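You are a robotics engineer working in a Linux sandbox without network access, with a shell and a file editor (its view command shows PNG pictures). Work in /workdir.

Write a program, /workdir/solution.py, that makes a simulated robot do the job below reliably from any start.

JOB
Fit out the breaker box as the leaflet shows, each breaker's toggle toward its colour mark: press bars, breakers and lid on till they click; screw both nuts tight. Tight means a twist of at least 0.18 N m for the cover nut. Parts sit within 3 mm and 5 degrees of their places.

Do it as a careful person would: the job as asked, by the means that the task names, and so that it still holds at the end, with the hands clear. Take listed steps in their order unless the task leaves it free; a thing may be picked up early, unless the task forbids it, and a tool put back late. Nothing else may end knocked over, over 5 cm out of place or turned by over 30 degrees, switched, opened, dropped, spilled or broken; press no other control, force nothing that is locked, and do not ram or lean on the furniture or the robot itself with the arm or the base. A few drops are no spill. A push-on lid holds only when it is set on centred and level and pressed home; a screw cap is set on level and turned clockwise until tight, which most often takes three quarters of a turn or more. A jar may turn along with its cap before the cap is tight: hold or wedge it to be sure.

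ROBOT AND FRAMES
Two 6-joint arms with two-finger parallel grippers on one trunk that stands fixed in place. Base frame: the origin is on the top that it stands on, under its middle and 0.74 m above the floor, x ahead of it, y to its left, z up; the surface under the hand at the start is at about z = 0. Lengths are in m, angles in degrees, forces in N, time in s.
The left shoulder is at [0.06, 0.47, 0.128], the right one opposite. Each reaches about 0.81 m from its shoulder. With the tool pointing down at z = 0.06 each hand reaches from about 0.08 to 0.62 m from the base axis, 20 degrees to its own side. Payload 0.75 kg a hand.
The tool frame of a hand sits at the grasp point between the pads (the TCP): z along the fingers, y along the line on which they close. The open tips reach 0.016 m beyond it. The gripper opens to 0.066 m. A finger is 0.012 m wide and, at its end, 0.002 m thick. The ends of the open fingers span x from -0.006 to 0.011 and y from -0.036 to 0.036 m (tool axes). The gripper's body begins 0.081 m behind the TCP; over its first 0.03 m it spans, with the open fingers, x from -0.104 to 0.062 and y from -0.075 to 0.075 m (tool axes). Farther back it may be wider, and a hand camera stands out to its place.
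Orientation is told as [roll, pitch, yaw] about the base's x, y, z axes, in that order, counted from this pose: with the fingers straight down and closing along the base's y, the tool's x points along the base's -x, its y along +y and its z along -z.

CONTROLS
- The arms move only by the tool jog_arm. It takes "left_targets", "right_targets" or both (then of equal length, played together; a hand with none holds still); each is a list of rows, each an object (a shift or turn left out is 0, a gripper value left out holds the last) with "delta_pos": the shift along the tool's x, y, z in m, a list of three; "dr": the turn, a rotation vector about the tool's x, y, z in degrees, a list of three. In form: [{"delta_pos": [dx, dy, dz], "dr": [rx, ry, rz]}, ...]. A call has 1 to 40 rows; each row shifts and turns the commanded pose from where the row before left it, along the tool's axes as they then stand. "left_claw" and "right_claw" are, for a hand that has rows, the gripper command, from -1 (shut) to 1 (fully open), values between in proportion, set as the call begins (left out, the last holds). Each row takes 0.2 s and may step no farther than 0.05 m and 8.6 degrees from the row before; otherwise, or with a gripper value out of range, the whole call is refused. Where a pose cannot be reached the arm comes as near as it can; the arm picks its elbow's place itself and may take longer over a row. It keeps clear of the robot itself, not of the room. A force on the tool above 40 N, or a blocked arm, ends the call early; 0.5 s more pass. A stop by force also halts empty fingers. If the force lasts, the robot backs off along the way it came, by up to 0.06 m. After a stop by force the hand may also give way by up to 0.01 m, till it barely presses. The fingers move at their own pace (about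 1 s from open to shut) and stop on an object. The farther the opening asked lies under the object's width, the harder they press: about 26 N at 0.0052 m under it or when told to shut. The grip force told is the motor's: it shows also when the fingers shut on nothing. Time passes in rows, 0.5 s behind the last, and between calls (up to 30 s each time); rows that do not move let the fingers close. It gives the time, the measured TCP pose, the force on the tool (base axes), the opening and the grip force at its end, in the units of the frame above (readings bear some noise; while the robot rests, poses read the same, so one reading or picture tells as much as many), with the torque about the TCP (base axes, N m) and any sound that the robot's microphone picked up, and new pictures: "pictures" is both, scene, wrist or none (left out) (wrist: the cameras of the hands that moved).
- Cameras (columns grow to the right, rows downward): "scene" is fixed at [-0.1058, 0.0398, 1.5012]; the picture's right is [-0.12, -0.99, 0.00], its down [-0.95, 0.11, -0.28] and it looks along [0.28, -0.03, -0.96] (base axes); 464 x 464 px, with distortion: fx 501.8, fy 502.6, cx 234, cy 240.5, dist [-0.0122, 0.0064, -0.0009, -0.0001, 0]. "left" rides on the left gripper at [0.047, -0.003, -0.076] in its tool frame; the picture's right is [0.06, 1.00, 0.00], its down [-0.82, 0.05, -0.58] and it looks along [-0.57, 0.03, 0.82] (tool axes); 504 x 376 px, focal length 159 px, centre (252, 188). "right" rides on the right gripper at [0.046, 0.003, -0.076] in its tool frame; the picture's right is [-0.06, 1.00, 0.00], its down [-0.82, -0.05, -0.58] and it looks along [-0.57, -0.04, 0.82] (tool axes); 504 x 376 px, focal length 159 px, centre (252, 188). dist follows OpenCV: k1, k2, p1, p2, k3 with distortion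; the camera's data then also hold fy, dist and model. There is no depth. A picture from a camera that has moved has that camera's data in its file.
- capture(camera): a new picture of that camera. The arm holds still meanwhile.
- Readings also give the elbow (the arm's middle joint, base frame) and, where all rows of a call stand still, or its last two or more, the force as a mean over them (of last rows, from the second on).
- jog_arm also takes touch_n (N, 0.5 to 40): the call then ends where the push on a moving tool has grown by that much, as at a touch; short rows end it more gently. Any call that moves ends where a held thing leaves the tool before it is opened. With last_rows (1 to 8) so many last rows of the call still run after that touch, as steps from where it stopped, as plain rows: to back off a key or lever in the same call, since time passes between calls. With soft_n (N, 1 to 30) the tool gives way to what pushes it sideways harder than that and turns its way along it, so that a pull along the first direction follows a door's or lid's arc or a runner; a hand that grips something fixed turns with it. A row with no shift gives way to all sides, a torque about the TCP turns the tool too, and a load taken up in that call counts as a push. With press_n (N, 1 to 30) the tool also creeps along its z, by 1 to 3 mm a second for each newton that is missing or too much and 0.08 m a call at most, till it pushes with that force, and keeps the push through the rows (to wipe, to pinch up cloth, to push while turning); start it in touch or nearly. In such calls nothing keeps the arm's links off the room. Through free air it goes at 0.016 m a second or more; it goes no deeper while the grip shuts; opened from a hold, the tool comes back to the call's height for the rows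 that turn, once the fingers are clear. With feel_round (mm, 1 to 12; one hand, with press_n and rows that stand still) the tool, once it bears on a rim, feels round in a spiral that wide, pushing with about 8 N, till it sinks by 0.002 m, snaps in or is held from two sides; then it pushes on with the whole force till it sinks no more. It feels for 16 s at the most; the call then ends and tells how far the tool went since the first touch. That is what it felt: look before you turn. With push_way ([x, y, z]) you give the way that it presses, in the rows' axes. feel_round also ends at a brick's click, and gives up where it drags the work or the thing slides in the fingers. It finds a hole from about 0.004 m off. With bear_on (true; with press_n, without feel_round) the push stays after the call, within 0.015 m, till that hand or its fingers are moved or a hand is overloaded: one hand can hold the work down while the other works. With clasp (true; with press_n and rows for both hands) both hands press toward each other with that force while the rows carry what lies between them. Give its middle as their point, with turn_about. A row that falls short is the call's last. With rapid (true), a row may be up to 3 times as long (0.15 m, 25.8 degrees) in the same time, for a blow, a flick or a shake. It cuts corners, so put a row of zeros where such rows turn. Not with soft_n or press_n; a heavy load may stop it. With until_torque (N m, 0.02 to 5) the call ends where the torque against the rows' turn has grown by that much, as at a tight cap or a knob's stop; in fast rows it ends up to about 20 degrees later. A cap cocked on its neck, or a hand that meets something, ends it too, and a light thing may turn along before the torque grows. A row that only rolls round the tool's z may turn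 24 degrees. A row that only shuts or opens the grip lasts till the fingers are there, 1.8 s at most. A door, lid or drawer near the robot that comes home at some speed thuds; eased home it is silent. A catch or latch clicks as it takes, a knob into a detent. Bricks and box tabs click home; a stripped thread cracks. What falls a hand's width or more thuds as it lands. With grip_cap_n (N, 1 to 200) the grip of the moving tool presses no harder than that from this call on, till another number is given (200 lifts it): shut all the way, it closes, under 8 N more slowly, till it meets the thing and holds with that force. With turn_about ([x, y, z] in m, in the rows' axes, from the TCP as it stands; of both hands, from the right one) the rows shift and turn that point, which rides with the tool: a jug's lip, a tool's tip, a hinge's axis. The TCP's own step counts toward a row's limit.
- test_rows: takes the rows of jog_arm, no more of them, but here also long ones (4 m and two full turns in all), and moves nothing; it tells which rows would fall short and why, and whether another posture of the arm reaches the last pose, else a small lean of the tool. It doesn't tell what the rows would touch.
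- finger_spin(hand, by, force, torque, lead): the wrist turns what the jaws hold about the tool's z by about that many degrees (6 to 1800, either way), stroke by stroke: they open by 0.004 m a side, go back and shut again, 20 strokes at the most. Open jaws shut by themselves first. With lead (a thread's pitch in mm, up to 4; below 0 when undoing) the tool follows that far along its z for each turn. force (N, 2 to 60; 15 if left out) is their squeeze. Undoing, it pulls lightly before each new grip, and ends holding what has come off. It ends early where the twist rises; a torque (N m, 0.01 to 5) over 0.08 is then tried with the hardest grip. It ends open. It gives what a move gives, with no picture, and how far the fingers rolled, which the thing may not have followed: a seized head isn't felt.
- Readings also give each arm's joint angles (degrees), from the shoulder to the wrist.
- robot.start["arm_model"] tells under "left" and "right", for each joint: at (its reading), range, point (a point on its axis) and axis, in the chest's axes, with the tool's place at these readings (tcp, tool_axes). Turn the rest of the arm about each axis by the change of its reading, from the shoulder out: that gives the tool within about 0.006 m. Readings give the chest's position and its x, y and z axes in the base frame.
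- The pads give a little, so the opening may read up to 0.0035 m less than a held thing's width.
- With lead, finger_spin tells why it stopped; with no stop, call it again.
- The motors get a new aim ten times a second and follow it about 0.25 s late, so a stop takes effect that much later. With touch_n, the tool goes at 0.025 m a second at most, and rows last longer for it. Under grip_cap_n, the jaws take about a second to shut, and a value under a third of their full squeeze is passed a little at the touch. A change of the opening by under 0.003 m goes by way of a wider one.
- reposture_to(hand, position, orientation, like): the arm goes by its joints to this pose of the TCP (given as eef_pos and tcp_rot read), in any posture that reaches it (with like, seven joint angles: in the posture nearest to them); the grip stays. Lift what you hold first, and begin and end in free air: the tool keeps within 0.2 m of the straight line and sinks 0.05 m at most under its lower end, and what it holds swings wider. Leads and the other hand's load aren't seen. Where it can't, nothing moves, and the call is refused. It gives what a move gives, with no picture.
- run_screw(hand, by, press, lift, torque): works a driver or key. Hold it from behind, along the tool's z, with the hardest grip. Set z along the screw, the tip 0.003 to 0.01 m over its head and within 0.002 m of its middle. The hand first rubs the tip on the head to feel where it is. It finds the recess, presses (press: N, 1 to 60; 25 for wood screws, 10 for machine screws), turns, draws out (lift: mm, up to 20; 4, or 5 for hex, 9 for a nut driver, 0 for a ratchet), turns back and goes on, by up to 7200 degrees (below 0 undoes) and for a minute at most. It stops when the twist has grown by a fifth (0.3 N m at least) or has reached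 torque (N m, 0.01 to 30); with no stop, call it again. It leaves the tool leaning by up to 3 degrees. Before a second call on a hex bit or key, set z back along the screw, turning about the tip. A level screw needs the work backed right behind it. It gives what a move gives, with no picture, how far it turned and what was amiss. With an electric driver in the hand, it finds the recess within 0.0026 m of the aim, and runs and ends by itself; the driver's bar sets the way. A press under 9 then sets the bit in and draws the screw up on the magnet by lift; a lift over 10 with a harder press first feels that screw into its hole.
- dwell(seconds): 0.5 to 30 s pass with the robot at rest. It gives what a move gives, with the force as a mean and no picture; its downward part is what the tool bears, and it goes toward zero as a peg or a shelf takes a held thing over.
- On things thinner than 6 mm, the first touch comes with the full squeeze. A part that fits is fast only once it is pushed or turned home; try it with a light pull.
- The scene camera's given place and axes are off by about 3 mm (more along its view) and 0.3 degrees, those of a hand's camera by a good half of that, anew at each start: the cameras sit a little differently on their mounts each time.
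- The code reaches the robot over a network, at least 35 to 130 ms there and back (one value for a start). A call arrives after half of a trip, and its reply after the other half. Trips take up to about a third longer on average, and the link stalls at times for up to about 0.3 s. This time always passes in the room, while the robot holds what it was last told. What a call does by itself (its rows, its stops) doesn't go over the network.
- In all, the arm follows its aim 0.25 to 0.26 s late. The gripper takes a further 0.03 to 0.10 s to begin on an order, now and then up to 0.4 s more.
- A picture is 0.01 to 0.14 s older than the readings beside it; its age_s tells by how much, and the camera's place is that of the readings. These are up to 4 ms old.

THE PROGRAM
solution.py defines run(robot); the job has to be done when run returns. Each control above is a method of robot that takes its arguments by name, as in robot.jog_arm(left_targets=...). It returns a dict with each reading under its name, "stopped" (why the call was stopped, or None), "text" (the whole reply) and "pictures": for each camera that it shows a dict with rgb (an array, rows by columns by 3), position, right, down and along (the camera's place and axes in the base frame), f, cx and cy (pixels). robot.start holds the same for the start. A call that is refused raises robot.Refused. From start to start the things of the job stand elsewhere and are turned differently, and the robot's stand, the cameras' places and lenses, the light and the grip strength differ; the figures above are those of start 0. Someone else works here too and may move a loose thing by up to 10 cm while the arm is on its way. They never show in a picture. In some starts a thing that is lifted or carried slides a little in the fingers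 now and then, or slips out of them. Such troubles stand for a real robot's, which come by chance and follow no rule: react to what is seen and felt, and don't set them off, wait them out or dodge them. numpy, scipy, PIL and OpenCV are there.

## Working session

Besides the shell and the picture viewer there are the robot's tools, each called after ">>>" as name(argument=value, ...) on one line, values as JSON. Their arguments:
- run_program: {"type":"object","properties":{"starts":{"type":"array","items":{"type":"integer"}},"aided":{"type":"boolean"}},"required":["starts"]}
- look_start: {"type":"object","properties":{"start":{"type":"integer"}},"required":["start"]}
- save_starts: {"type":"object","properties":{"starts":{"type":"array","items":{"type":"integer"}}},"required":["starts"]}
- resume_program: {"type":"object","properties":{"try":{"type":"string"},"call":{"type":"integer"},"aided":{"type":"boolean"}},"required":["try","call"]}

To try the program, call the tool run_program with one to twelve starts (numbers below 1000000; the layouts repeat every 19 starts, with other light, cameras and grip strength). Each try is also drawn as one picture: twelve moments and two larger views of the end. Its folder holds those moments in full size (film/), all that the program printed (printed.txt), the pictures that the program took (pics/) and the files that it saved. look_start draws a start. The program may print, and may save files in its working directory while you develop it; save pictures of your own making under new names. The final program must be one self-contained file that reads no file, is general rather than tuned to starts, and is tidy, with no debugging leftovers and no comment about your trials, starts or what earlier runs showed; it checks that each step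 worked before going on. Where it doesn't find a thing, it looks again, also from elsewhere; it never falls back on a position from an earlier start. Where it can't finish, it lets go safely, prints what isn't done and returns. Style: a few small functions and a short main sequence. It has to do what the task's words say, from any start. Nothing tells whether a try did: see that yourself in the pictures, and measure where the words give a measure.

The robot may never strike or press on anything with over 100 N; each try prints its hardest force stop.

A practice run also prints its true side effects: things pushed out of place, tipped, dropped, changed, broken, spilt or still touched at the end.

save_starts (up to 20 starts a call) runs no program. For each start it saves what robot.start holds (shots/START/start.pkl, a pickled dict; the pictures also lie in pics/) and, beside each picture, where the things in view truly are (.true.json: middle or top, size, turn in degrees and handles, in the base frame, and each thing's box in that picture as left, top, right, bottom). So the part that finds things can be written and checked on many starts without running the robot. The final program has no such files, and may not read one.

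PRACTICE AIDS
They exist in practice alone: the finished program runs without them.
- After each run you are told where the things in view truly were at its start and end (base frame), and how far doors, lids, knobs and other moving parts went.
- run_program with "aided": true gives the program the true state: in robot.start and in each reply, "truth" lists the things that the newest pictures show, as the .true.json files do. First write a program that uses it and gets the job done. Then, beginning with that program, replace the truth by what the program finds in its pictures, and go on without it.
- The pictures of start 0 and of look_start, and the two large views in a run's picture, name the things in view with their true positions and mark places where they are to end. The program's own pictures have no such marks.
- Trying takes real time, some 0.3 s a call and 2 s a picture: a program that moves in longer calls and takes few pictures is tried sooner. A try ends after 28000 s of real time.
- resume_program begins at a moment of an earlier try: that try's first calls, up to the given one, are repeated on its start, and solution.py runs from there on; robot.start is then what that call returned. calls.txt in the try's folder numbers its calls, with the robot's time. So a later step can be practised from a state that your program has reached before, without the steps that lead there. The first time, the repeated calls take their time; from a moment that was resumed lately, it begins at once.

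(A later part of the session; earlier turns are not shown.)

```bash
cd /workdir; cat src/a_geom.py src/b_solid.py src/c_vision.py
```

```text
import collections
import contextlib
import itertools
import re

import cv2
import numpy as np
from scipy.ndimage import gaussian_filter
from scipy.spatial.transform import Rotation

MM = 0.001
UP = np.array([0.0, 0.0, 1.0])
HERE = np.eye(4)


# ---------------------------------------------------------------- poses (4 x 4 matrices)

def turn(x=0.0, y=0.0, z=0.0):
    """Turn about the fixed x, y and z axes, in that order (degrees)."""
    return pose(Rotation.from_euler("xyz", [x, y, z], degrees=True).as_matrix())


def shift(x=0.0, y=0.0, z=0.0):
    return pose(np.eye(3), [x, y, z])


def pose(axes, origin=(0.0, 0.0, 0.0)):
    T = np.eye(4)
    T[:3, :3], T[:3, 3] = axes, origin
    return T


def inv(T):
    return pose(T[:3, :3].T, -T[:3, :3].T @ T[:3, 3])


def place(T, points):
    return np.asarray(points, float) @ T[:3, :3].T + T[:3, 3]


def nudged(T, step):
    """T shifted by step[:3] and turned about its own origin by step[3:] (outer axes, radians)."""
    return pose(Rotation.from_rotvec(step[3:]).as_matrix() @ T[:3, :3], T[:3, 3] + step[:3])


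def step_between(A, B):
    """The step that nudges A into B."""
    return np.r_[B[:3, 3] - A[:3, 3], Rotation.from_matrix(B[:3, :3] @ A[:3, :3].T).as_rotvec()]


def apart(A, B):
    """Distance (m) and angle (degrees) between two poses."""
    step = step_between(A, B)
    return np.linalg.norm(step[:3]), np.degrees(np.linalg.norm(step[3:]))


def heading(T):
    return np.degrees(np.arctan2(T[1, 0], T[0, 0]))


def raised(T, height):
    return shift(z=height) @ T


def unit(v):
    return v / np.maximum(np.linalg.norm(v, axis=-1, keepdims=True), 1e-12)


DOWN = turn(y=180)  # the tool with its fingers straight down, closing along y


# ---------------------------------------------------------------- arm kinematics

def spin(axis, angle):
    c, s = np.cos(angle), np.sin(angle)
    i, j = (axis + 1) % 3, (axis + 2) % 3
    T = np.eye(4)
    T[i, i], T[i, j], T[j, i], T[j, j] = c, -s, s, c
    return T


UPPER_ARM, FOREARM, HAND = (0.06, 0.3), 0.3, 0.1997
JOINT_AXES = (2, 1, 1, 0, 1, 0)
LINKS = (shift(), shift(), shift(UPPER_ARM[0], 0, UPPER_ARM[1]), shift(), shift(FOREARM), shift())
FLANGE = shift(HAND) @ turn(y=90)
JOINT_RANGE = np.radians([[-170, -100, -76, -170, -100, -170], [170, 67, 84, 170, 122, 170]])


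def chain(shoulder, q):
    """The frames of the six joints and, last, of the tool."""
    T, frames = shift(*shoulder), []
    for link, axis, angle in zip(LINKS, JOINT_AXES, q):
        T = T @ link @ spin(axis, angle)
        frames.append(T)
    return frames + [T @ FLANGE]


def jacobian(shoulder, q):
    frames = chain(shoulder, q)
    axes = np.array([T[:3, axis] for T, axis in zip(frames, JOINT_AXES)])
    levers = frames[-1][:3, 3] - np.array([T[:3, 3] for T in frames[:-1]])
    return np.c_[np.cross(axes, levers), axes].T


def joints_for(shoulder, T):
    """Joint angles for a tool pose; a pose out of reach gives the stretched arm."""
    wrist = T[:3, 3] - HAND * T[:3, 2] - shoulder
    out, upper = np.hypot(*wrist[:2]), np.hypot(*UPPER_ARM)
    span, offset = np.linalg.norm(wrist), np.arctan2(*UPPER_ARM)
    bend = np.arccos(np.clip((span ** 2 - upper ** 2 - FOREARM ** 2) / (2 * upper * FOREARM), -1, 1))
    lead = np.arctan2(FOREARM * np.sin(bend), upper + FOREARM * np.cos(bend))
    q = [np.arctan2(wrist[1], wrist[0]), np.arctan2(out, wrist[2]) - lead - offset, bend + offset - np.pi / 2]
    R = (spin(2, q[0]) @ spin(1, q[1] + q[2])).T[:3, :3] @ T[:3, :3] @ FLANGE[:3, :3].T
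    return np.r_[q, np.arctan2(R[1, 0], -R[2, 0]), np.arccos(np.clip(R[0, 0], -1, 1)), np.arctan2(R[0, 1], R[0, 2])]


# ---------------------------------------------------------------- shapes

WHITE, GREY, DARK, BLACK = (215, 210, 205), (190, 185, 180), (85, 85, 85), (35, 33, 32)
BLUE, RED, YELLOW, GREEN = (60, 100, 160), (175, 50, 55), (225, 185, 55), (45, 115, 45)
BRASS, ORANGE, STEEL = (175, 130, 55), (215, 105, 40), (185, 180, 150)
WOOD, MAT, LABEL = (190, 150, 100), (80, 110, 85), (232, 227, 222)
SIDE_LIGHT = 0.62


class Solid:
    """A convex upright prism, given in mm: its outline (anticlockwise), bottom, top and colours."""

    def __init__(self, outline, bottom, top, colour, sides=None, frame=np.eye(4)):
        outline, n = np.asarray(outline, float) * MM, len(outline)
        low, high = (np.c_[outline, np.full(n, z * MM)] for z in (bottom, top))
        normals = np.r_[[UP, -UP], unit(np.cross(np.roll(low, -1, 0) - low, UP))]
        edges = [np.stack([high, np.roll(high, -1, 0)], 1)]
        if top - bottom > 0.5:
            edges += [np.stack([low, np.roll(low, -1, 0)], 1), np.stack([low, high], 1)]
        self.corners, self.edges = place(frame, np.r_[low, high]), place(frame, np.concatenate(edges))
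        self.normals = normals @ frame[:3, :3].T
        self.offsets = (self.normals * place(frame, np.r_[high[:1], low[:1], low])).sum(1)
        self.colours = np.array([colour] * 2 + [sides or colour] * n, float)


class Shape:
    def __init__(self, *solids):
        self.solids = solids
        self.edges = np.concatenate([s.edges for s in solids])
        corners = np.concatenate([s.corners for s in solids])
        self.low, self.high = corners.min(0), corners.max(0)
        bulky = [s for s in solids if np.ptp(s.corners, axis=0).min() > MM]
        self.normals, self.offsets = (np.concatenate([getattr(s, k) for s in bulky]) for k in ("normals", "offsets"))
        self.firsts = np.cumsum([0] + [len(s.offsets) for s in bulky[:-1]])


def block(x, y, z, colour, sides=None, frame=np.eye(4)):
    """A cuboid; x, y and z are ranges in mm, a single number being a half width."""
    (x0, x1), (y0, y1), (z0, z1) = (sorted(r) if np.ndim(r) else (-r, r) for r in (x, y, z))
    return Solid([(x0, y0), (x1, y0), (x1, y1), (x0, y1)], z0, z1, colour, sides, frame)


def rod(x, y, radius, z, colour, sides=None):
    angles = np.arange(12) * np.pi / 6
    return Solid(np.c_[x + radius * np.cos(angles), y + radius * np.sin(angles)], *z, colour, sides)


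def fence(x, y, half_x, half_y, wall, z, colour, inside=None):
    """Four walls round the point x, y, with the given outer half sizes."""
    walls = []
    for s in (-1, 1):
        walls += [block((x + s * half_x, x + s * (half_x - wall)), (y - half_y, y + half_y), z, colour),
                  block((x - half_x, x + half_x), (y + s * half_y, y + s * (half_y - wall)), z, colour)]
        walls[-2].colours[4 + s], walls[-1].colours[3 - s] = (inside or colour,) * 2
    return walls


def around(middle, half):
    return middle - half, middle + half


# ---------------------------------------------------------------- pictures

class View:
    """One picture with its camera; self.pose maps the camera's axes into the base frame."""

    def __init__(self, picture):
        axes = np.array([picture[k] for k in ("right", "down", "along")], float).T
        self.pose = pose(Rotation.from_matrix(axes).as_matrix(), picture["position"])
        self.focal = np.array([picture["f"], picture.get("fy", picture["f"])], float)
        self.centre = np.array([picture["cx"], picture["cy"]]) - 0.5
        self.rgb = np.asarray(picture["rgb"], np.float32)
        if picture.get("dist") is not None:
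            K = np.array([[self.focal[0], 0, self.centre[0]], [0, self.focal[1], self.centre[1]], [0, 0, 1]])
            self.rgb = cv2.undistort(self.rgb, K, np.asarray(picture["dist"], float))
        self.size = np.array(self.rgb.shape[1::-1])
        self.hidden = np.zeros(self.rgb.shape[:2], np.float32)

    def project(self, points):
        """Pixels and depths of points."""
        local = place(inv(self.pose), points)
        return local[..., :2] / np.maximum(local[..., 2:], 1e-4) * self.focal + self.centre, local[..., 2]

    def rays(self, uv):
        flat = (uv - self.centre) / self.focal
        return np.concatenate([flat, np.ones_like(flat[..., :1])], -1) @ self.pose[:3, :3].T

    def at_height(self, uv, z):
        rays = self.rays(np.asarray(uv, float))
        return self.pose[:3, 3] + rays * (z - self.pose[2, 3]) / np.minimum(rays[..., 2:], -1e-3)

    def inside(self, uv, margin=0):
        return np.all((uv >= margin) & (uv <= self.size - 1 - margin), -1)


def sample(image, uv):
    uv = np.asarray(uv, np.float32)
    return cv2.remap(image, uv[..., 0], uv[..., 1], cv2.INTER_LINEAR, borderMode=cv2.BORDER_REPLICATE)


def cast(view, bodies, uv):
    """Colour, depth and index of the body that each pixel sees; bodies are (shape, pose) pairs."""
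    flat = uv.reshape(-1, 2)
    rays, (u, v) = view.rays(flat), flat.T.copy()
    depth, owner = np.full(len(flat), 9.0), np.full(len(flat), -1)
    colour = np.tile(WOOD, (len(flat), 1)).astype(np.float32)
    for index, (shape, T) in enumerate(bodies):
        eye = place(inv(T), view.pose[:3, 3])
        for solid in shape.solids:
            corners, far = view.project(place(T, solid.corners))
            if far.max() < 0.005:
                continue
            (u0, v0), (u1, v1) = (corners.min(0), corners.max(0)) if far.min() > 0.005 else ((-1e9,) * 2, (1e9,) * 2)
            near = np.flatnonzero((u >= u0) & (u <= u1) & (v >= v0) & (v <= v1))
            if not len(near):
                continue
            normals = solid.normals @ T[:3, :3].T
            slope = normals @ rays[near].T + 1e-12
            reach = (solid.offsets - solid.normals @ eye)[:, None] / slope
            entries = np.where(slope < 0, reach, -9.0)
            entry = entries.max(0)
            hit = (entry < np.where(slope > 0, reach, 9.0).min(0)) & (entry > 0) & (entry < depth[near])
            shaded = solid.colours * (SIDE_LIGHT + (1 - SIDE_LIGHT) * normals[:, 2:])
            depth[near[hit]], owner[near[hit]] = entry[hit], index
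            colour[near[hit]] = shaded[entries[:, hit].argmax(0)]
    shape = uv.shape[:-1]
    return colour.reshape(*shape, 3), depth.reshape(shape), owner.reshape(shape)


# ---------------------------------------------------------------- matching a shape's edges with a picture

STEP, HALF = 0.5, 7  # an edge's profile: its spacing in pixels, and its points on either side
CHANNELS = np.array([[0.5, 0.65, 0.35], [0.75, -0.75, 0.0], [0.3, 0.3, -0.6]], np.float32).T


def edge_points(view, bodies, spacing):
    """Points along the bodies' edges, evenly spread in the picture, with the edges' directions."""
    ends = np.concatenate([place(T, shape.edges) for shape, T in bodies])
    lengths = np.linalg.norm(ends[:, 1] - ends[:, 0], axis=1)
    counts = np.ceil(lengths / MM).astype(int)
    edge = np.repeat(np.arange(len(ends)), counts)
    share = (np.arange(len(edge)) - np.repeat(np.cumsum(counts) - counts, counts) + 0.5) / counts[edge]
    along = (ends[:, 1] - ends[:, 0])[edge]
    points = ends[edge, 0] + share[:, None] * along
    uv, depth = view.project(points)
    tangent = view.project(points + 0.01 * along / counts[edge, None])[0] - uv
    seen = view.inside(uv, 3) & (depth > 0.02)
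    travelled = np.cumsum(100 * np.linalg.norm(tangent, axis=1) * seen) // spacing
    keep = np.flatnonzero(np.diff(travelled, prepend=0) > 0)
    return points[keep], unit(tangent[keep]) @ [[0, 1], [-1, 0]]


def edge_matches(view, bodies, others, reach, scale=1.0, spacing=3.0):
    """For points on the visible edges: how well the picture agrees at each shift across the edge."""
    points, normal = edge_points(view, bodies, spacing * scale)
    if len(points):
        uv, depth = view.project(points)
        colour, seen, _ = cast(view, bodies + others, uv[:, None] + normal[:, None] * [[-0.3], [0.3]])
        keep = (seen.max(1) > depth - 0.7 * MM) & (np.abs(colour[:, 0] - colour[:, 1]).sum(1) > 30)
        keep &= sample(view.hidden, uv[None])[0] == 0
        points, normal = points[keep], normal[keep]
    if len(points) < 4:
        return None
    uv = view.project(points)[0]

    def across(count, step=STEP):
        return uv[:, None] + normal[:, None] * (np.arange(-count, count + 1) * step * scale)[:, None]

    drawn = cast(view, bodies + others, across(2 * HALF + 6, STEP / 2) + normal[:, None] * STEP * scale / 4)[0]
    drawn = cv2.GaussianBlur(drawn @ CHANNELS, (13, 1), 3.0)
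    expected = (drawn[:, 7:-4:2] + drawn[:, 8:-3:2] - drawn[:, 3:-8:2] - drawn[:, 4:-7:2]) / 2
    image = view.rgb if scale == 1 else cv2.GaussianBlur(view.rgb, (0, 0), 0.7 * np.sqrt(scale ** 2 - 1))
    shifts = int(np.ceil(reach / (STEP * scale)))
    line, sideways = across(HALF + shifts + 1), (normal @ [[0, 1], [-1, 0]])[:, None] * scale
    real = sum(sample(image, line + k * sideways) for k in (-1, 0, 1)) @ CHANNELS / 3
    real = real[:, 2:] - real[:, :-2]
    real[sample(view.hidden, line[:, 1:-1]) > 0] = 0
    window = np.hanning(2 * HALF + 3)[1:-1].astype(np.float32)
    slid = np.lib.stride_tricks.sliding_window_view(real, 2 * HALF + 1, axis=1)
    agreement = np.einsum("nsck,nkc->ns", slid, expected * window[:, None])
    energy = np.lib.stride_tricks.sliding_window_view((real ** 2).sum(2), 2 * HALF + 1, axis=1) @ window
    agreement /= np.sqrt((energy + EDGE_NOISE) * ((expected ** 2).sum(2) @ window + 1)[:, None])
    return points, normal / (STEP * scale), np.maximum(agreement, 0) ** 2


EDGE_NOISE = 500.0


def pixel_rates(view, points, normal, origin):
    """How far each point moves across its edge for a shift of its body and a turn about origin."""
    uv, depth = view.project(points)
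    local = np.c_[normal * view.focal, -(normal * (uv - view.centre)).sum(1)] / depth[:, None]
    rates = local @ view.pose[:3, :3].T
    return np.c_[rates, np.cross(points - origin, rates)]


def read_curves(curves, shifts):
    """The curves' values at the shifts (trials by points), zero beyond their ends."""
    padded = np.pad(curves, ((0, 0), (1, 1)))
    return padded[np.arange(len(curves)), np.clip(np.rint(shifts + padded.shape[1] // 2), 0, padded.shape[1] - 1).astype(int)]


def peaks_near(curves, shifts, width):
    """Each curve's best peak near its shift: place and height."""
    middle, rows = curves.shape[1] // 2, np.arange(len(curves))
    offsets = np.arange(1, curves.shape[1] - 1) - middle
    is_peak = (curves[:, 1:-1] >= curves[:, :-2]) & (curves[:, 1:-1] > curves[:, 2:])
    best = (curves[:, 1:-1] * is_peak * np.exp(-0.5 * ((offsets - shifts[:, None]) / width) ** 2)).argmax(1)
    left, top, right = (curves[rows, best + k] for k in range(3))
    return offsets[best] + 0.5 * (right - left) / np.maximum(2 * top - left - right, 1e-6), top * is_peak[rows, best]


def spread(shifts_mm, turns_deg):
    """The covariance of a pose with these standard errors (one number or three for each)."""
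    return np.diag(np.r_[np.ones(3) * shifts_mm * MM, np.radians(np.ones(3) * turns_deg)] ** 2)


def best_step(curves, rates, prior, rng):
    """Search the likely pose steps for the one at which most edges agree with the picture."""
    weight, mean, cov = np.linalg.inv(prior), np.zeros(6), prior
    for width in (3.0, 2.0, 1.5, 1.0, 0.5):
        steps = np.r_[[mean], mean + rng.standard_normal((700, 6)) @ np.linalg.cholesky(cov).T]
        smooth = cv2.GaussianBlur(curves, (13, 1), width)
        merit = read_curves(smooth, steps @ rates.T).mean(1) - 0.002 * ((steps @ weight) * steps).sum(1)
        best = steps[np.argsort(-merit)[:20]]
        mean, cov = best[:4].mean(0), np.cov(best.T) + 0.03 * cov
    return mean


class Fit:
    """The pose of a group of bodies in a picture, found from a guess with covariance prior.

    bodies are (shape, pose in the group's frame); others hide them or lie behind them.
    score is the mean agreement of the visible edges, from 0 to 1."""

    def __init__(self, view, bodies, guess, prior, others=(), passes=((8, 1.0), (3, 1.0), (2, 1.0))):
        self.pose, self.cov, self.score, self.count = guess, prior, 0.0, 0
        self.evidence = np.zeros((6, 6))
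        rng, weight = np.random.default_rng(0), np.linalg.inv(prior)
        for reach, scale in passes:
            found = edge_matches(view, [(s, self.pose @ T) for s, T in bodies], list(others), reach, scale)
            if found is None:
                self.score, self.count = 0.0, 0
                return
            points, normal, curves = found
            rates, gone = pixel_rates(view, points, normal, self.pose[:3, 3]), step_between(guess, self.pose)
            step = best_step(curves, rates, self.cov_to_search(prior, rates, reach / scale), rng) if reach > 3 else np.zeros(6)
            for width in (2.5, 1.8, 1.2, 1.0):
                peak, height = peaks_near(curves, rates @ step, width)
                trust = height ** 2 * np.exp(-0.5 * ((peak - rates @ step) / width) ** 2)
                self.evidence = (rates.T * trust) @ rates / (2.0 + 0.03 * trust.sum())
                pull = rates.T @ (trust * peak) / (2.0 + 0.03 * trust.sum())
                step = np.linalg.solve(self.evidence + weight, pull - weight @ gone)
            self.pose, self.cov = nudged(self.pose, step), np.linalg.inv(self.evidence + weight)
            self.score, self.count = read_curves(curves, (rates @ step)[None]).mean(), len(points)

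    @staticmethod
    def cov_to_search(prior, rates, reach):
        return np.linalg.inv(np.linalg.inv(prior) + rates.T @ rates / len(rates) / (reach / STEP / 1.5) ** 2)
```

```bash
cd /workdir; cat src/c2_search.py src/d_shapes.py
```

```text
# ---------------------------------------------------------------- searching the table for a shape

TABLE = np.array([[0.06, -0.76], [0.68, 0.76]])  # corners of the area that is searched


def clearness(view, points, hidden):
    """How well a picture shows these points: near, from above and not hidden."""
    uv, depth = view.project(points)
    way = view.pose[:3, 3] - points
    distance = np.linalg.norm(way, axis=-1)
    free = (1 - sample(hidden, uv)) * view.inside(uv, 2) * (depth > 0.02)
    return free * (way[..., 2] / distance) ** 6 * (view.focal[0] * MM / distance) ** 2


def silhouettes(view, bodies):
    """The pixels that the fingers or the bodies take up."""
    mask = np.zeros_like(view.hidden)
    for shape, T in bodies:
        for solid in shape.solids:
            uv, depth = view.project(place(T, np.linspace(solid.edges[:, 0], solid.edges[:, 1], 12).reshape(-1, 3)))
            if depth.max() > 0.02:
                cv2.fillConvexPoly(mask, cv2.convexHull(uv[depth > 0.005].clip(-9000, 9000).round().astype(np.int32)), 1)
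    return np.maximum(view.hidden, cv2.dilate(mask, np.ones((3, 3))))


def slopes(image):
    """An image's colour slopes along both axes, scaled to about one at every clear edge."""
    smooth = cv2.GaussianBlur(image[..., :3] @ CHANNELS, (0, 0), 0.8)
    both = np.dstack([cv2.Sobel(smooth, -1, 1, 0), cv2.Sobel(smooth, -1, 0, 1)]) / 8
    return both / np.sqrt(cv2.GaussianBlur((both ** 2).sum(2), (0, 0), 1) + 12)[..., None]


def rarity(view, mask):
    """How rare each pixel's colour is in the picture, from 0 to 1: small parts stand out by that."""
    logs = np.log(cv2.GaussianBlur(view.rgb, (0, 0), 1) + 15) @ CHANNELS * [3, 22, 22] + [-10, 20, 20]
    bins = logs.clip(0, 39).astype(int) @ [1600, 40, 1]
    counts = gaussian_filter(np.bincount(bins.ravel(), 1 - mask.ravel(), 40 ** 3).reshape(40, 40, 40), 0.8)
    return np.float32(1 / (1 + (counts.ravel()[bins] / 60) ** 2))


def layer(views, masks, cell, height):
    """The slopes and the rarity of what lies at this height, pieced together from the pictures; rows run along x."""
    grid = np.stack(np.meshgrid(*(np.arange(*ends, cell) for ends in TABLE.T), [height], indexing="ij"), -1)[:, :, 0]
    total, weights = 0, 3e-3
    for view, mask in zip(views, masks):
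        weight = cv2.erode(clearness(view, grid, mask), np.ones((3, 3))).astype(np.float32)[..., None]
        image = sample(np.dstack([cv2.GaussianBlur(view.rgb, (0, 0), 0.25 * cell / MM), rarity(view, mask)]), view.project(grid)[0])
        total, weights = total + weight * np.dstack([slopes(image), image[..., 3]]), weights + weight
    return total / weights


def portrait(shape, rest, half, cell):
    """The shape's colours and footprint from straight above, and the height of the top at or beside each cell."""
    size, eye = 2 * int(half / cell) + 1, 5.0
    view = View(dict(right=(0, 1, 0), down=(1, 0, 0), along=-UP, position=eye * UP, f=3 * eye / cell,
                     cx=1.5 * size, cy=1.5 * size, rgb=np.zeros((1, 1, 3))))
    colours, depth, owner = cast(view, [(shape, rest)], np.dstack(np.meshgrid(*[np.arange(3.0 * size)] * 2)))
    colours[owner < 0] = np.mean([MAT, MAT, MAT, WOOD], 0)
    heights = cv2.dilate(np.where(owner < 0, 0, eye - depth), np.ones((11, 11)))[1::3, 1::3]
    image = np.dstack([colours, owner == 0])
    return cv2.resize(image, (size, size), interpolation=cv2.INTER_AREA), np.round(heights / 0.012) * 0.012


def likely_poses(views, masks, shape, rest, yaws, count):
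    """Where, outside the masks, the shape best matches the pictures, lying as rest says."""
    radius = np.linalg.norm(place(rest, shape.edges)[..., :2], axis=-1).max()
    cell = np.clip(radius / 16, 2 * MM, 3 * MM) if radius < 0.1 else 5 * MM
    colours, heights = portrait(shape, rest, radius + 4 * cell, cell)
    edges = np.linalg.norm(slopes(colours), axis=2)
    layers = {h: layer(views, masks, cell, h) for h in np.unique(heights) if edges[heights == h].sum() > 0.2 * edges.sum()}
    best, best_yaw, middle = -1, 0, [len(colours) // 2] * 2
    for yaw in np.arange(0, yaws, 130 * cell / radius):
        turning = cv2.getRotationMatrix2D(middle, yaw, 1)
        turned = cv2.warpAffine(colours, turning, heights.shape, borderMode=cv2.BORDER_REPLICATE)
        level = cv2.warpAffine(heights, turning, heights.shape, flags=cv2.INTER_NEAREST)
        outline, footprint = slopes(turned), turned[..., 3] * (radius < 0.04) / turned[..., 3].sum()
        pattern = np.dstack([outline / (outline ** 2)[np.isin(level, list(layers))].sum(), 0.5 * footprint])
        match = sum(cv2.matchTemplate(image[..., k], pattern[..., k] * (level == h)[..., None], cv2.TM_CCORR)
                    for h, image in layers.items() for k in (slice(3), slice(3, 7)))
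        best, best_yaw = np.maximum(best, match), np.where(match > best, yaw, best_yaw)
    peaks = np.argwhere((best == cv2.dilate(best, np.ones((9, 9)))) & (best > 0.15))
    peaks = peaks[np.argsort(-best[tuple(peaks.T)])[:count]]
    return [shift(*TABLE[0] + cell * (peak + middle)) @ turn(z=best_yaw[tuple(peak)]) @ rest for peak in peaks]


def hue_error(view, shape, T, others):
    """How far the picture's hues on the body are from the body's own."""
    uv = view.project(place(T, shape.edges.reshape(-1, 3)))[0].clip(0, view.size - 1)
    uv = np.dstack(np.meshgrid(*np.linspace(uv.min(0), uv.max(0), 50).T))
    colours, _, owner = cast(view, [(shape, T)] + others, uv)
    own = (owner == 0) & (sample(view.hidden, uv) == 0)
    return np.linalg.norm(unit(sample(view.rgb, uv)[own] + 20) - unit(colours[own] + 20), axis=1).mean() if own.any() else 1.0


# ---------------------------------------------------------------- the things, in mm (x ahead, y left, as fitted)

PITCH, RAIL_SEAT, COVER_SEAT, STUD_Y = 18.2, 7.4, 13.5, 125.0
MARKS = (BLUE, RED, YELLOW, YELLOW, BLUE, RED, YELLOW)  # from the main block on
SCREW_PITCH = 10.4  # along a terminal bar
BOARD_TOP = 9 * MM


def box_shape():
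    inner = (130, 128, 125)
    solids = [block(84, 144, (0, 4), GREY), *fence(0, 0, 85, 145, 3, (0, 13.5), WHITE, inner),
              block(17.7, 91, (4, 12), STEEL)]
    for slot, colour in enumerate((LABEL, LABEL) + MARKS):
        solids.append(block((-26, -50), around((4 - slot) * PITCH, 8), (4, 4.1), colour))
    for s in (-1, 1):
        solids += [rod(0, s * STUD_Y, 7, (4, 67.6), GREY), rod(0, s * STUD_Y, 2.5, (67.6, 86), GREY),
                   block(20, (s * 82.4, s * 90), (4, 29.2), DARK), *fence(-68, s * 50, 9, 31, 2.8, (4, 9), WHITE, inner),
                   block(around(-68, 6.2), around(s * 50, 28.2), (4, 4.1), DARK)]
    return Shape(*solids)


def breaker_shape(colour, poles=(0,)):
    wide = 8.75 + max(poles)
    solids = [block(45, wide, (4.7, 43.7), WHITE), block(22.4, wide, (43.7, 65.5), colour),
              block((17.9, 45), wide, (0, 4.7), WHITE), block((-17.9, -45), wide, (0, 4.7), WHITE),
              block((-16, -1), wide - 2, (65.5, 65.6), BLACK), block((-14.6, -8.3), wide - 3.35, (65.5, 73.3), BLACK)]
    if len(poles) == 1:
        solids.append(block((8.5, 17.8), 7.8, (65.5, 65.6), LABEL))
    for y in poles:
        solids.append(block(around(40, 1.45), around(y, 4.7), (43.7, 43.8), BLACK))
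        for x in (-34, 30):
            solids += [rod(x, y, 4, (43.7, 43.8), DARK), rod(x, y, 3, (43.7, 43.9), GREY)]
    return Shape(*solids)


def bar_shape(colour, sides):
    screws = [rod(0, k * SCREW_PITCH, 2.5, (22.5, 23.4), GREY) for k in range(-2, 3)]
    screws += [block(0.35, around(k * SCREW_PITCH, 2.5), (23.4, 23.5), BLACK) for k in range(-2, 3)]
    return Shape(block(5.8, 27.8, (0, 15.5), colour, sides), block(4.1, 26, (15.5, 22.5), BRASS, (140, 100, 35)), *screws)


def cover_shape():
    solids = [*fence(0, 0, 26.2, 86, 3.2, (54.6, 72.6), WHITE), *fence(0, 0, 85, 145, 3, (0, 54.6), WHITE)]
    for s in (-1, 1):
        solids += [block((s * 26.2, s * 85), 145, (54.6, 57.6), WHITE), block(26.2, (s * 86, s * 145), (54.6, 57.6), WHITE),
                   rod(0, s * STUD_Y, 3.3, (57.6, 57.7), DARK)]
        solids += [block(around(s * (51.1 + 6 * k), 1), 60, (57.6, 57.7), DARK) for k in range(4)]
    return Shape(*solids)


def lid_shape():
    frame = fence(0, 0, 29.3, 89, 2.9, (0, 7.2), (90, 90, 92))
    for wall in frame:
        wall.colours[2:] = BLACK
    return Shape(*frame, block(5.8, 19.8, (9, 22.6), (105, 105, 107), BLACK))


def comb_shape():
    return Shape(block(2.9, 81, (10.1, 25), ORANGE))


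def nut_shape():
    brass = (200, 150, 55)
    return Shape(rod(0, 0, 12.3, (3.2, 19), (55, 55, 55)), rod(0, 0, 5.3, (19, 19.1), brass), rod(0, 0, 3.1, (19, 19.2), BLACK),
                 rod(0, 0, 9, (0.1, 3.2), brass), rod(0, 0, 2.8, (0, 0.1), BLACK))


BOX = box_shape()
BOARD = Shape(block((-120, 240), 450, (-9, 0), MAT))
BRACKETS = Shape(*(block((i * x, i * 91.5), (j * y, j * 151.5), (0, 13), WOOD)
                   for i in (-1, 1) for j in (-1, 1) for x, y in ((85.5, 119.5), (59.5, 145.5))))
TABLE_TOP = Shape(block(900, 900, (-50, 0), WOOD))
SHADOW = Shape(block(900, 900, (-50, -10), (90, 70, 45)))  # the table as it looks right under the hand
HOLDER = Shape(block(8.8, 75.3, (0, 10.8), (125, 95, 65)))
LEAFLET = Shape(block((0, 300), 210, (-2, 0), LABEL, frame=turn(y=-60)),
                Solid([(0, 0), (280, 0), (150, 257)], -209, 209, GREY, frame=turn(x=90)))
WALLS = Shape(block((465, 600), 800, (0, 900), GREY), *(block((-500, 600), (s * 668, s * 800), (0, 900), GREY) for s in (-1, 1)))
STAND = Shape(rod(0, 0, 45, (0, 40), GREY), rod(0, 0, 22, (0, 600), DARK))
ARM_BASE = Shape(rod(0, 0, 108, (0, 15), BLACK), rod(0, 0, 95, (0, 165), BLACK))  # with the room that the arm keeps from it
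```

```bash
cd /workdir; cat src/e_arm.py src/f_plan.py
```

```text
# ---------------------------------------------------------------- an arm that learns its own errors

# What is learnt: joint offsets, joint slack, sag of shoulder and elbow, camera mount, place of the base.
OFFSETS, SLACK, SAG, MOUNT, BASE = slice(0, 6), slice(6, 12), slice(12, 14), slice(14, 20), slice(20, 23)
DOUBT = np.r_[np.radians([2, 1.5, 2, 3, 3, 3, .05, .06, .12, .1, .12, .15, .5, .5]),
              [1.3 * MM] * 3, np.radians([.25] * 3), 7 * MM, 7 * MM, 1 * MM]
SLIDING = np.r_[np.radians(0.03), np.zeros(19), MM, MM, 0.3 * MM]  # how the errors change as the box slides by 1 mm
FINGER = MM * np.array([(11, 0, 14), (0.5, 0, 14), (11, 2.5, 14), (0.5, 2.5, 14), (-21, 7, -62), (-21, 24, -62),
                        (20, 5, -42), (20, 22, -42)])
KNUCKLE = MM * np.array([(x, y, z) for x, z in ((21, -42), (28, -47), (29, -62), (20, -80), (-16, -80), (-16, -62))
                         for y in (7, 25)])
FULL_GAP = 0.066
GIVE = np.radians([0.1, 0.2, 0.1, 0.6, 0.6, 0.6])  # how far each joint yields to 1 N m


class Mishap(Exception):
    """Something did not go as it should."""


class Arm:
    """Poses are true tool poses in the frame in which the box is known."""

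    def __init__(self, robot, name, sounds):
        start = robot.start
        self.robot, self.name, self.sounds = robot, name, sounds
        self.load, self.hold, self.width = None, None, 0.0  # the thing held, its pose in the tool's frame, its width
        self.shoulder = np.add(start["arm_model"][name]["point"][1], start["chest position"])
        self.side = np.sign(self.shoulder[1])
        self.errors, self.doubt = np.zeros(len(DOUBT)), np.diag(DOUBT ** 2)
        self.play = np.zeros(6)  # how far each joint's command lies beyond its reading in free air
        self.strain = np.zeros(6)  # and how much farther while the tool pushes
        self.mount = shift(46.5 * MM, -2.9 * MM * self.side, -75.4 * MM) @ turn(-35.1, 0, 90 - 3.45 * self.side)
        self.read(start)

    def read(self, reply):
        self.reply, self.gap = reply, reply[self.name + "_finger_gap"]
        self.sounds.append(reply.get("heard") or "")
        read = shift(*reply[self.name + "_eef_pos"]) @ turn(*reply[self.name + "_tcp_rot"]) @ DOWN
        self.q = joints_for(self.shoulder, read)

    # -- calibration

    @staticmethod
    def joint_errors(q, errors):
        levers = np.array([0.6 * np.sin(q[1] + 0.2) + 0.4 * np.cos(q[1] + q[2]), np.cos(q[1] + q[2])]) - 0.8
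        return errors[OFFSETS] + errors[SLACK] + np.r_[0, errors[SAG] * levers, 0, 0, 0]

    def tool(self, errors=None):
        errors = self.errors if errors is None else errors
        return chain(self.shoulder + errors[BASE], self.q + self.joint_errors(self.q, errors))[-1]

    def camera(self, errors=None):
        errors = self.errors if errors is None else errors
        return self.tool(errors) @ nudged(self.mount, errors[MOUNT])

    def joints(self, T):
        """The readings at which the tool truly is at T."""
        q = joints_for(self.shoulder + self.errors[BASE], T)
        return q - self.joint_errors(q - self.errors[OFFSETS], self.errors)

    def look(self):
        reply = self.robot.capture(camera=self.name)
        self.sounds.append(reply.get("heard") or "")
        return self.aim(View(reply["pictures"][self.name]))

    def aim(self, view):
        """Give a picture the camera's pose and blank out the fingers."""
        view.pose, view.hidden = self.camera(), np.zeros_like(view.hidden)
        for side, piece in itertools.product((-1, 1), (FINGER, KNUCKLE)):
            uv, _ = view.project(place(self.tool(), (piece + [0, self.gap / 2, 0]) * [1, side, 1]))
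            cv2.fillConvexPoly(view.hidden, cv2.convexHull(uv.clip(-3000, 3000).round().astype(np.int32)), 1)
        view.hidden = cv2.dilate(view.hidden, np.ones((7, 7)))
        return view

    def sight_rates(self, origin):
        """How a fixed frame seems to move, in this camera's picture, for each error of the arm."""
        camera = self.camera()
        return np.array([step_between(origin, camera @ inv(self.camera(self.errors + d)) @ origin)
                         for d in np.eye(len(DOUBT)) * 1e-5]).T / 1e-5

    def learn(self, rates, step, cov):
        """Kalman update from the posterior (step, cov) of a fit whose prior came from these rates."""
        prior = rates @ self.doubt @ rates.T
        gain = self.doubt @ rates.T @ np.linalg.inv(prior)
        self.errors = self.errors + gain @ step
        self.doubt = self.doubt - gain @ (prior - cov) @ gain.T

    def forget_slack(self, moved):
        kept = np.ones(len(DOUBT))
        kept[SLACK] = np.exp(-np.degrees(np.abs(moved).max()) / 25)
        self.errors = self.errors * kept
        self.doubt = self.doubt * np.outer(kept, kept) + np.diag((1 - kept ** 2) * DOUBT ** 2)

    # -- motion

    def play_limits(self, q):
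        """The play at which each joint starts to move backward, and forward, against its friction."""
        radius = np.hypot(*chain(np.zeros(3), q)[4][:2, 3])
        return (np.radians([-0.15, 0.35 - 4.9 * radius, -0.5, -0.15, -0.3, -0.2]),
                np.radians([0.15, 0.15, 0.5, 0.15, 0.25, 0.2]))

    def jog(self, commands, touching=False, gap=None, **options):
        """Send commanded poses as rows and keep track of the play; only a touching move may be stopped."""
        before, rows = self.q, [inv(A) @ B for A, B in zip([self.command()] + commands, commands)]
        if gap is not None:
            options[self.name + "_claw"] = float(np.clip(2 * gap / FULL_GAP - 1, -1, 1))
        options[self.name + "_targets"] = [
            {"delta_pos": D[:3, 3].round(7).tolist(),
             "dr": Rotation.from_matrix(D[:3, :3]).as_rotvec(degrees=True).round(5).tolist()} for D in rows]
        self.read(self.robot.jog_arm(**options))
        stopped, beyond = self.reply["stopped"], joints_for(self.shoulder, commands[-1]) - self.q
        self.play = np.clip(beyond, *self.play_limits(self.q)) * (not stopped)
        self.strain = (beyond - self.play) * (touching and not stopped)
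        self.forget_slack(self.q - before)
        if self.load and not self.holds():
            raise Mishap(f"the {self.load.kind.name} is no longer held as it was")
        if stopped and not touching:
            raise Mishap(stopped)
        return stopped

    def command(self):
        return chain(self.shoulder, self.q + self.play + self.strain)[-1]

    def commands_along(self, poses, pushes):
        """Commanded poses that take the tool through these poses while it pushes down with these forces."""
        q, play, commands = self.q, self.play, []
        for T, push in zip(poses, pushes):
            goal = self.joints(T)
            backward, forward = self.play_limits(goal)
            share = np.clip(np.abs(goal - q) / np.radians(0.1), 0, 1)
            q, play = goal, play + share * (np.where(goal > q, forward, backward) - play)
            commands.append(chain(self.shoulder, q + play - push * GIVE * jacobian(self.shoulder, q)[2])[-1])
        return commands

    def follow(self, poses, rest=0, pushes=0.0, **options):
        commands = []
        for command in self.commands_along(poses, np.ones(len(poses)) * pushes):
            commands += line(commands[-1] if commands else self.command(), command, 0.048, 8.4)
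        commands += commands[-1:] * rest
        while len(commands) > 40:
            self.jog(commands[:36], **options)
            commands = line(self.command(), commands[36], 0.048, 8.4) + commands[37:]
        return self.jog(commands, **options)

    def move(self, T, step=0.03, **options):
        return self.follow(line(self.tool(), T, step, 7), **options)

    def settle(self, T, within=0.5 * MM, tries=6, tilt=0.6):
        """Creep up on T until the readings say that the tool is there, or a little below."""
        tolerance = np.r_[within, within, 2 * MM, np.radians([tilt] * 3)]
        for _ in range(tries):
            short = T[2, 3] - self.tool()[2, 3]
            aim = raised(T, -short) if 0 < short < 4 * MM else T
            error = step_between(self.tool(), aim) / tolerance
            if np.abs(error).max() < 1:
                return True
            rates = jacobian(self.shoulder, self.q) / tolerance[:, None]
            steps = np.linalg.solve(rates.T @ rates + np.eye(6) / np.radians(0.3) ** 2, rates.T @ error)
            self.follow([nudged(self.tool(), rates @ steps * tolerance)] if np.abs(error).max() < 3 else [aim])
        return False

    def relax(self):
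        """Stop pushing, without leaving the place."""
        self.jog(line(self.command(), chain(self.shoulder, self.q + self.play / 2)[-1], 0.02, 4))

    def nod(self, height, push=0.0):
        """Push down at a height, or without a push rise to it, by the shoulder alone: that drags nothing sideways."""
        lever, q = jacobian(self.shoulder, self.q)[2, 1], self.q + self.play + self.strain
        q[1] = self.q[1] + (height - self.tool()[2, 3]) / lever + self.play_limits(self.q)[push > 0][1] - push * GIVE[1] * lever
        commands = line(self.command(), chain(self.shoulder, q)[-1], 0.003 if push else 0.008, 3)
        self.jog(commands + commands[-1:], touching=push > 0)

    def roll(self, angle, step, **options):
        """Turn the wrist alone; positive is clockwise from above."""
        turns = np.linspace(0, angle, int(abs(angle) / step) + 2)[1:]
        return self.jog([self.command() @ turn(z=a) for a in turns], **options)

    def grip(self, gap):
        self.jog([self.command()] * 3, touching=True, gap=gap)

    def holds(self):
        return min(-5 * MM, -0.15 * self.width) < self.gap + MM - self.width < 3.5 * MM and self.gap > 2 * MM

    def carrying(self, T):
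        """The tool's pose at which the thing held is at T."""
        return T @ inv(self.hold)

    def crossing(self, A, B):
        """A way from A to B round the shoulder, on which the wrist rolls the way that its range allows."""
        ends = []
        for P in (A, B):
            (x, y, z), q = P[:3, 3] - self.shoulder, np.degrees(self.joints(P))
            lean = unit(np.cross(-UP, P[:3, 2])) * np.arccos(np.clip(-P[2, 2], -1, 1))
            yaw = heading(nudged(P, np.r_[0, 0, 0, -lean]) @ inv(DOWN))
            ends.append(np.r_[np.hypot(x, y), np.arctan2(y, x), z, lean, yaw + 360 * np.round((q[0] - q[5] - yaw) / 360)])
        change = ends[1] - ends[0]
        length = np.linalg.norm(change[:3] * [1, (ends[0][0] + ends[1][0]) / 2, 1])
        count = int(max(length / 0.03, np.hypot(np.degrees(np.linalg.norm(change[3:6])), change[6]) / 7)) + 1
        return [nudged(turn(z=yaw) @ DOWN, np.r_[self.shoulder + [r * np.cos(a), r * np.sin(a), z], lean])
                for r, a, z, *lean, yaw in np.linspace(*ends, count + 1)]

    def stretch(self, T):
        return np.linalg.norm(T[:3, 3] - HAND * T[:3, 2] - self.shoulder)

    def within_reach(self, T, limit=0.59):
        """T, leant away from the shoulder as far as it takes to reach it."""
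        axis = unit(np.cross(T[:3, 2], T[:3, 3] - self.shoulder))
        for _ in range(45):
            if self.stretch(T) <= limit:
                break
            T = nudged(T, np.r_[0, 0, 0, np.radians(1) * axis])
        return T


def line(A, B, step, angle):
    """Poses from A (left out) to B, no farther apart than step and angle."""
    distance, turned = apart(A, B)
    count = int(max(distance / step, turned / angle)) + 1
    return [nudged(A, step_between(A, B) * (k + 1) / count) for k in range(count)]


# ---------------------------------------------------------------- room for the hand

def cloud(x, y, z, spacing):
    """Points on the faces of a cuboid given by ranges in mm."""
    axes = [np.linspace(a, b, int(np.ceil((b - a) / spacing)) + 1) for a, b in (x, y, z)]
    grid = np.stack(np.meshgrid(*axes), -1).reshape(-1, 3)
    return MM * grid[((grid == grid.min(0)) | (grid == grid.max(0))).any(1)]


FINGER_POINTS = np.concatenate([cloud((-1 - 20 * k, 10 + 13 * k), (5 * k, 2.5 + 20 * k), (16 - 66 * k,) * 2, 6 + 10 * k)
                                for k in (0, 0.06, 0.12, 0.2, 0.3, 0.42, 0.55, 0.7, 0.85, 1, 1.2)])
HAND_POINTS = np.concatenate([cloud((-22, 26), (-75, 75), (-100, -81), 15), cloud((-104, -30), (-24, 24), (-135, -98), 15),
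                              cloud((36, 62), (-12, 12), (-90, -70), 12), cloud((-25, 28), (-32, 32), (-230, -100), 25)])
BALL = np.r_[np.eye(3), -np.eye(3)]


def hand_points(*gaps):
    fingers = np.concatenate([FINGER_POINTS + [0, gap / 2, 0] for gap in gaps])
    return np.concatenate([fingers, fingers * [1, -1, 1], HAND_POINTS])


def elbow_points(arm, T):
    """Points round the elbow and the bend of the upper arm, with the tool at T."""
    _, upper_arm, elbow, *_ = chain(arm.shoulder, arm.joints(T))
    return np.r_[elbow[:3, 3] + 0.05 * BALL, place(upper_arm, UPPER_ARM[1] * UP) + 0.038 * BALL]


def clearance(points, bodies, enough=0.02):
    """How near the points come to one of the bodies."""
    least, middle = enough, points.mean(0)
    radius = np.linalg.norm(points - middle, axis=1).max() + enough
    for shape, T in bodies:
        back = inv(T)
        centre = place(back, middle)
        if np.linalg.norm(centre - np.clip(centre, shape.low, shape.high)) < radius:
            local = place(back, points)
            local = local[np.all((local > shape.low - enough) & (local < shape.high + enough), 1)]
            if len(local):
                least = min(least, np.maximum.reduceat(local @ shape.normals.T - shape.offsets, shape.firsts, 1).min())
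    return least


def awkwardness(arm, T):
    """0 for a pose that is easy for the arm, infinite for one out of reach."""
    stretch = arm.stretch(T)
    if stretch > 0.595 or T[2, 2] > -0.55:
        return np.inf
    q = arm.joints(T)
    if (q < JOINT_RANGE[0] + 0.1).any() or (q > JOINT_RANGE[1] - 0.1).any() or q[4] < 0.3 or abs(q[3]) > 1.6:
        return np.inf
    return (max(0.0, stretch - 0.55) / 0.03) ** 2 + (max(0.0, abs(q[5]) - 2.4) / 0.4) ** 2


def stance_cost(arm, T, points, bodies, rise):
    """The cost of standing at T among the bodies, and of rising from there."""
    cost = awkwardness(arm, T)
    if cost < np.inf:
        cost += 0.3 * awkwardness(arm, raised(T, rise))
    if cost < np.inf:
        room = clearance(np.r_[place(T, points), elbow_points(arm, raised(T, 0.08))], bodies)
        cost += np.inf if room < 0.5 * MM else (4 * MM / room) ** 2 + (np.degrees(np.arccos(-0.999999 * T[2, 2])) / 35) ** 2
    return cost


# ---------------------------------------------------------------- kinds of parts, and the leaflet's steps

PAD = MM * np.array([4.5, 0.0, 11.0])  # between the pads, just behind the fingertips, in the tool's frame
TIP = MM * np.array([4.5, 0.0, 16.0])  # the end of the shut fingers


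class Grip:
    """The tool's pose in a part's frame; sizes in mm, low being the height of the lowest fingertip."""

    def __init__(self, low, yaw, lean, aside, width, spare, cost, frame):
        height = low + 5 * np.cos(np.radians(lean)) + 5.5 * abs(np.sin(np.radians(lean)))
        self.tool = frame @ turn(z=yaw) @ shift(aside * MM, 0, height * MM) @ turn(y=lean) @ DOWN @ shift(*-PAD)
        self.width, self.opening = width * MM, min(FULL_GAP, (width + 2 * spare) * MM)
        self.cost = cost + 0.1 * abs(aside)
        self.taking, self.leaving = hand_points(self.opening, self.width), hand_points(self.width + 5 * MM, self.width)


LEANS = (*range(-50, 51, 5), -105, -90, -75, -60, 60, 75, 90, 105)


def grips(low, width, spare, yaws=(90,), asides=(0,), cost=0.0, leans=LEANS, frame=HERE):
    return [Grip(low, *way, width, spare, cost, frame) for way in itertools.product(yaws, leans, asides)]


class Kind:
    """turns are the yaws that leave a part the same; fallen tips it on its side; button is where it is pressed (mm)."""

    def __init__(self, name, shape, holds, turns=(0, 180), fallen=None, button=None):
        self.name, self.shape, self.turns, self.fallen, self.button = name, shape, turns, fallen, button
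        self.points = cloud(*np.c_[shape.low, shape.high] / MM, 15)
        self.grips = [g for g in holds if clearance(place(g.tool, hand_points(g.opening)), [(shape, np.eye(4))]) > 3 * MM]


BAR_GRIPS = grips(12.5, 12, 6) + grips(12.5, 12, 2.7, cost=3.0) + grips(4, 56, 5, (0,), (-3, 0, 3), 2.0)
BREAKER_GRIPS = grips(48, 45, 8, (90, -90), (-2, 0, 2)) + [
    grip for x, side in itertools.product((-36, 36), (-90, 90))  # by one end, for a breaker that lies hemmed in
    for grip in grips(-2, 44, 7, (0, 180), cost=4.0, leans=(-20, 0, 20), frame=shift(x * MM, 0, 22 * MM) @ turn(x=side))]
BARS = [Kind(name + " bar", bar_shape(*colours), BAR_GRIPS, fallen=turn(y=90), button=(0, 0, 23.4))
        for name, *colours in (("earth", (30, 80, 28), (80, 135, 70)), ("neutral", (32, 52, 105), (65, 100, 165)))]
BREAKERS = {colour: Kind(name + " breaker", breaker_shape(colour), BREAKER_GRIPS, (0,), turn(x=90), (6, 0, 65.5))
            for name, colour in (("yellow", YELLOW), ("red", RED), ("blue", BLUE))}
MAIN = Kind("main block", breaker_shape(WHITE, (-9.1, 9.1)), BREAKER_GRIPS, (0,), turn(x=90), (6, 0, 65.5))
COMB = Kind("comb", comb_shape(), grips(13, 6, 6))
COVER = Kind("cover", cover_shape(), grips(61, 52.4, 7))
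NUT = Kind("nut", nut_shape(), grips(4, 25, 8) + grips(7.5, 25, 8, leans=(-140, -130, 130, 140)), range(0, 360, 30), turn(x=90))
LID = Kind("lid", lid_shape(), grips(12.5, 12, 6), button=(0, 0, 22.6))
KINDS = [COVER, COMB, *BREAKERS.values(), MAIN, LID, *BARS, NUT]  # the plainest first
LOOK_ALIKES = [BARS, list(BREAKERS.values())]
NUT_RUN = 6.5 * MM  # from where a nut comes to rest on its stud down to the cover


class Step:
    """A part's seat in the box and the height over it at which the part first meets the box, in mm.

    To spare its neighbour, a part on the rail comes down in a lane beside its seat and is set on a little aside."""

    def __init__(self, kind, seat, rim, lane=0.0, aside=0.0):
        self.kind, self.seat = kind, shift(*MM * np.array(seat))
        self.rim, self.lane, self.aside = rim * MM, lane * MM, aside * MM


STEPS = [Step(BARS[0], (-68, 50, 4), 5), Step(BARS[1], (-68, -50, 4), 5),
         Step(MAIN, (0, 3.5 * PITCH, RAIL_SEAT), 4.6, -3, -1.4),
         *(Step(BREAKERS[mark], (0, (2 - k) * PITCH, RAIL_SEAT), 4.6, -3, -1.4) for k, mark in enumerate(MARKS[:-1])),
         Step(BREAKERS[MARKS[-1]], (0, -4 * PITCH, RAIL_SEAT), 21.8, -3),
         Step(COMB, (40, 0, RAIL_SEAT + 33.6), 10),
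         Step(COVER, (0, 0, COVER_SEAT), 18.4),
         *(Step(NUT, (0, y, COVER_SEAT + 57.6 + NUT_RUN / MM), 8.4) for y in (STUD_Y, -STUD_Y)),
         Step(LID, (0, 0, COVER_SEAT + 65.4), 7.2)]


class Thing:
    """A part that has been found; home is where it was last taken from, step where it has been put in."""

    def __init__(self, kind, T):
        self.kind, self.pose, self.home, self.step, self.clicked = kind, T, T, None, False

    def overlaps(self, kind, T):
        """Whether a part of that kind at T would be in the same room as this one."""
        middle = (kind.shape.low + kind.shape.high) / 2
        core = place(inv(self.pose) @ T, middle + np.concatenate([share * (kind.points - middle) for share in (0.2, 0.6)]))
        return np.all((core > self.kind.shape.low) & (core < self.kind.shape.high), 1).mean() > 0.15
```

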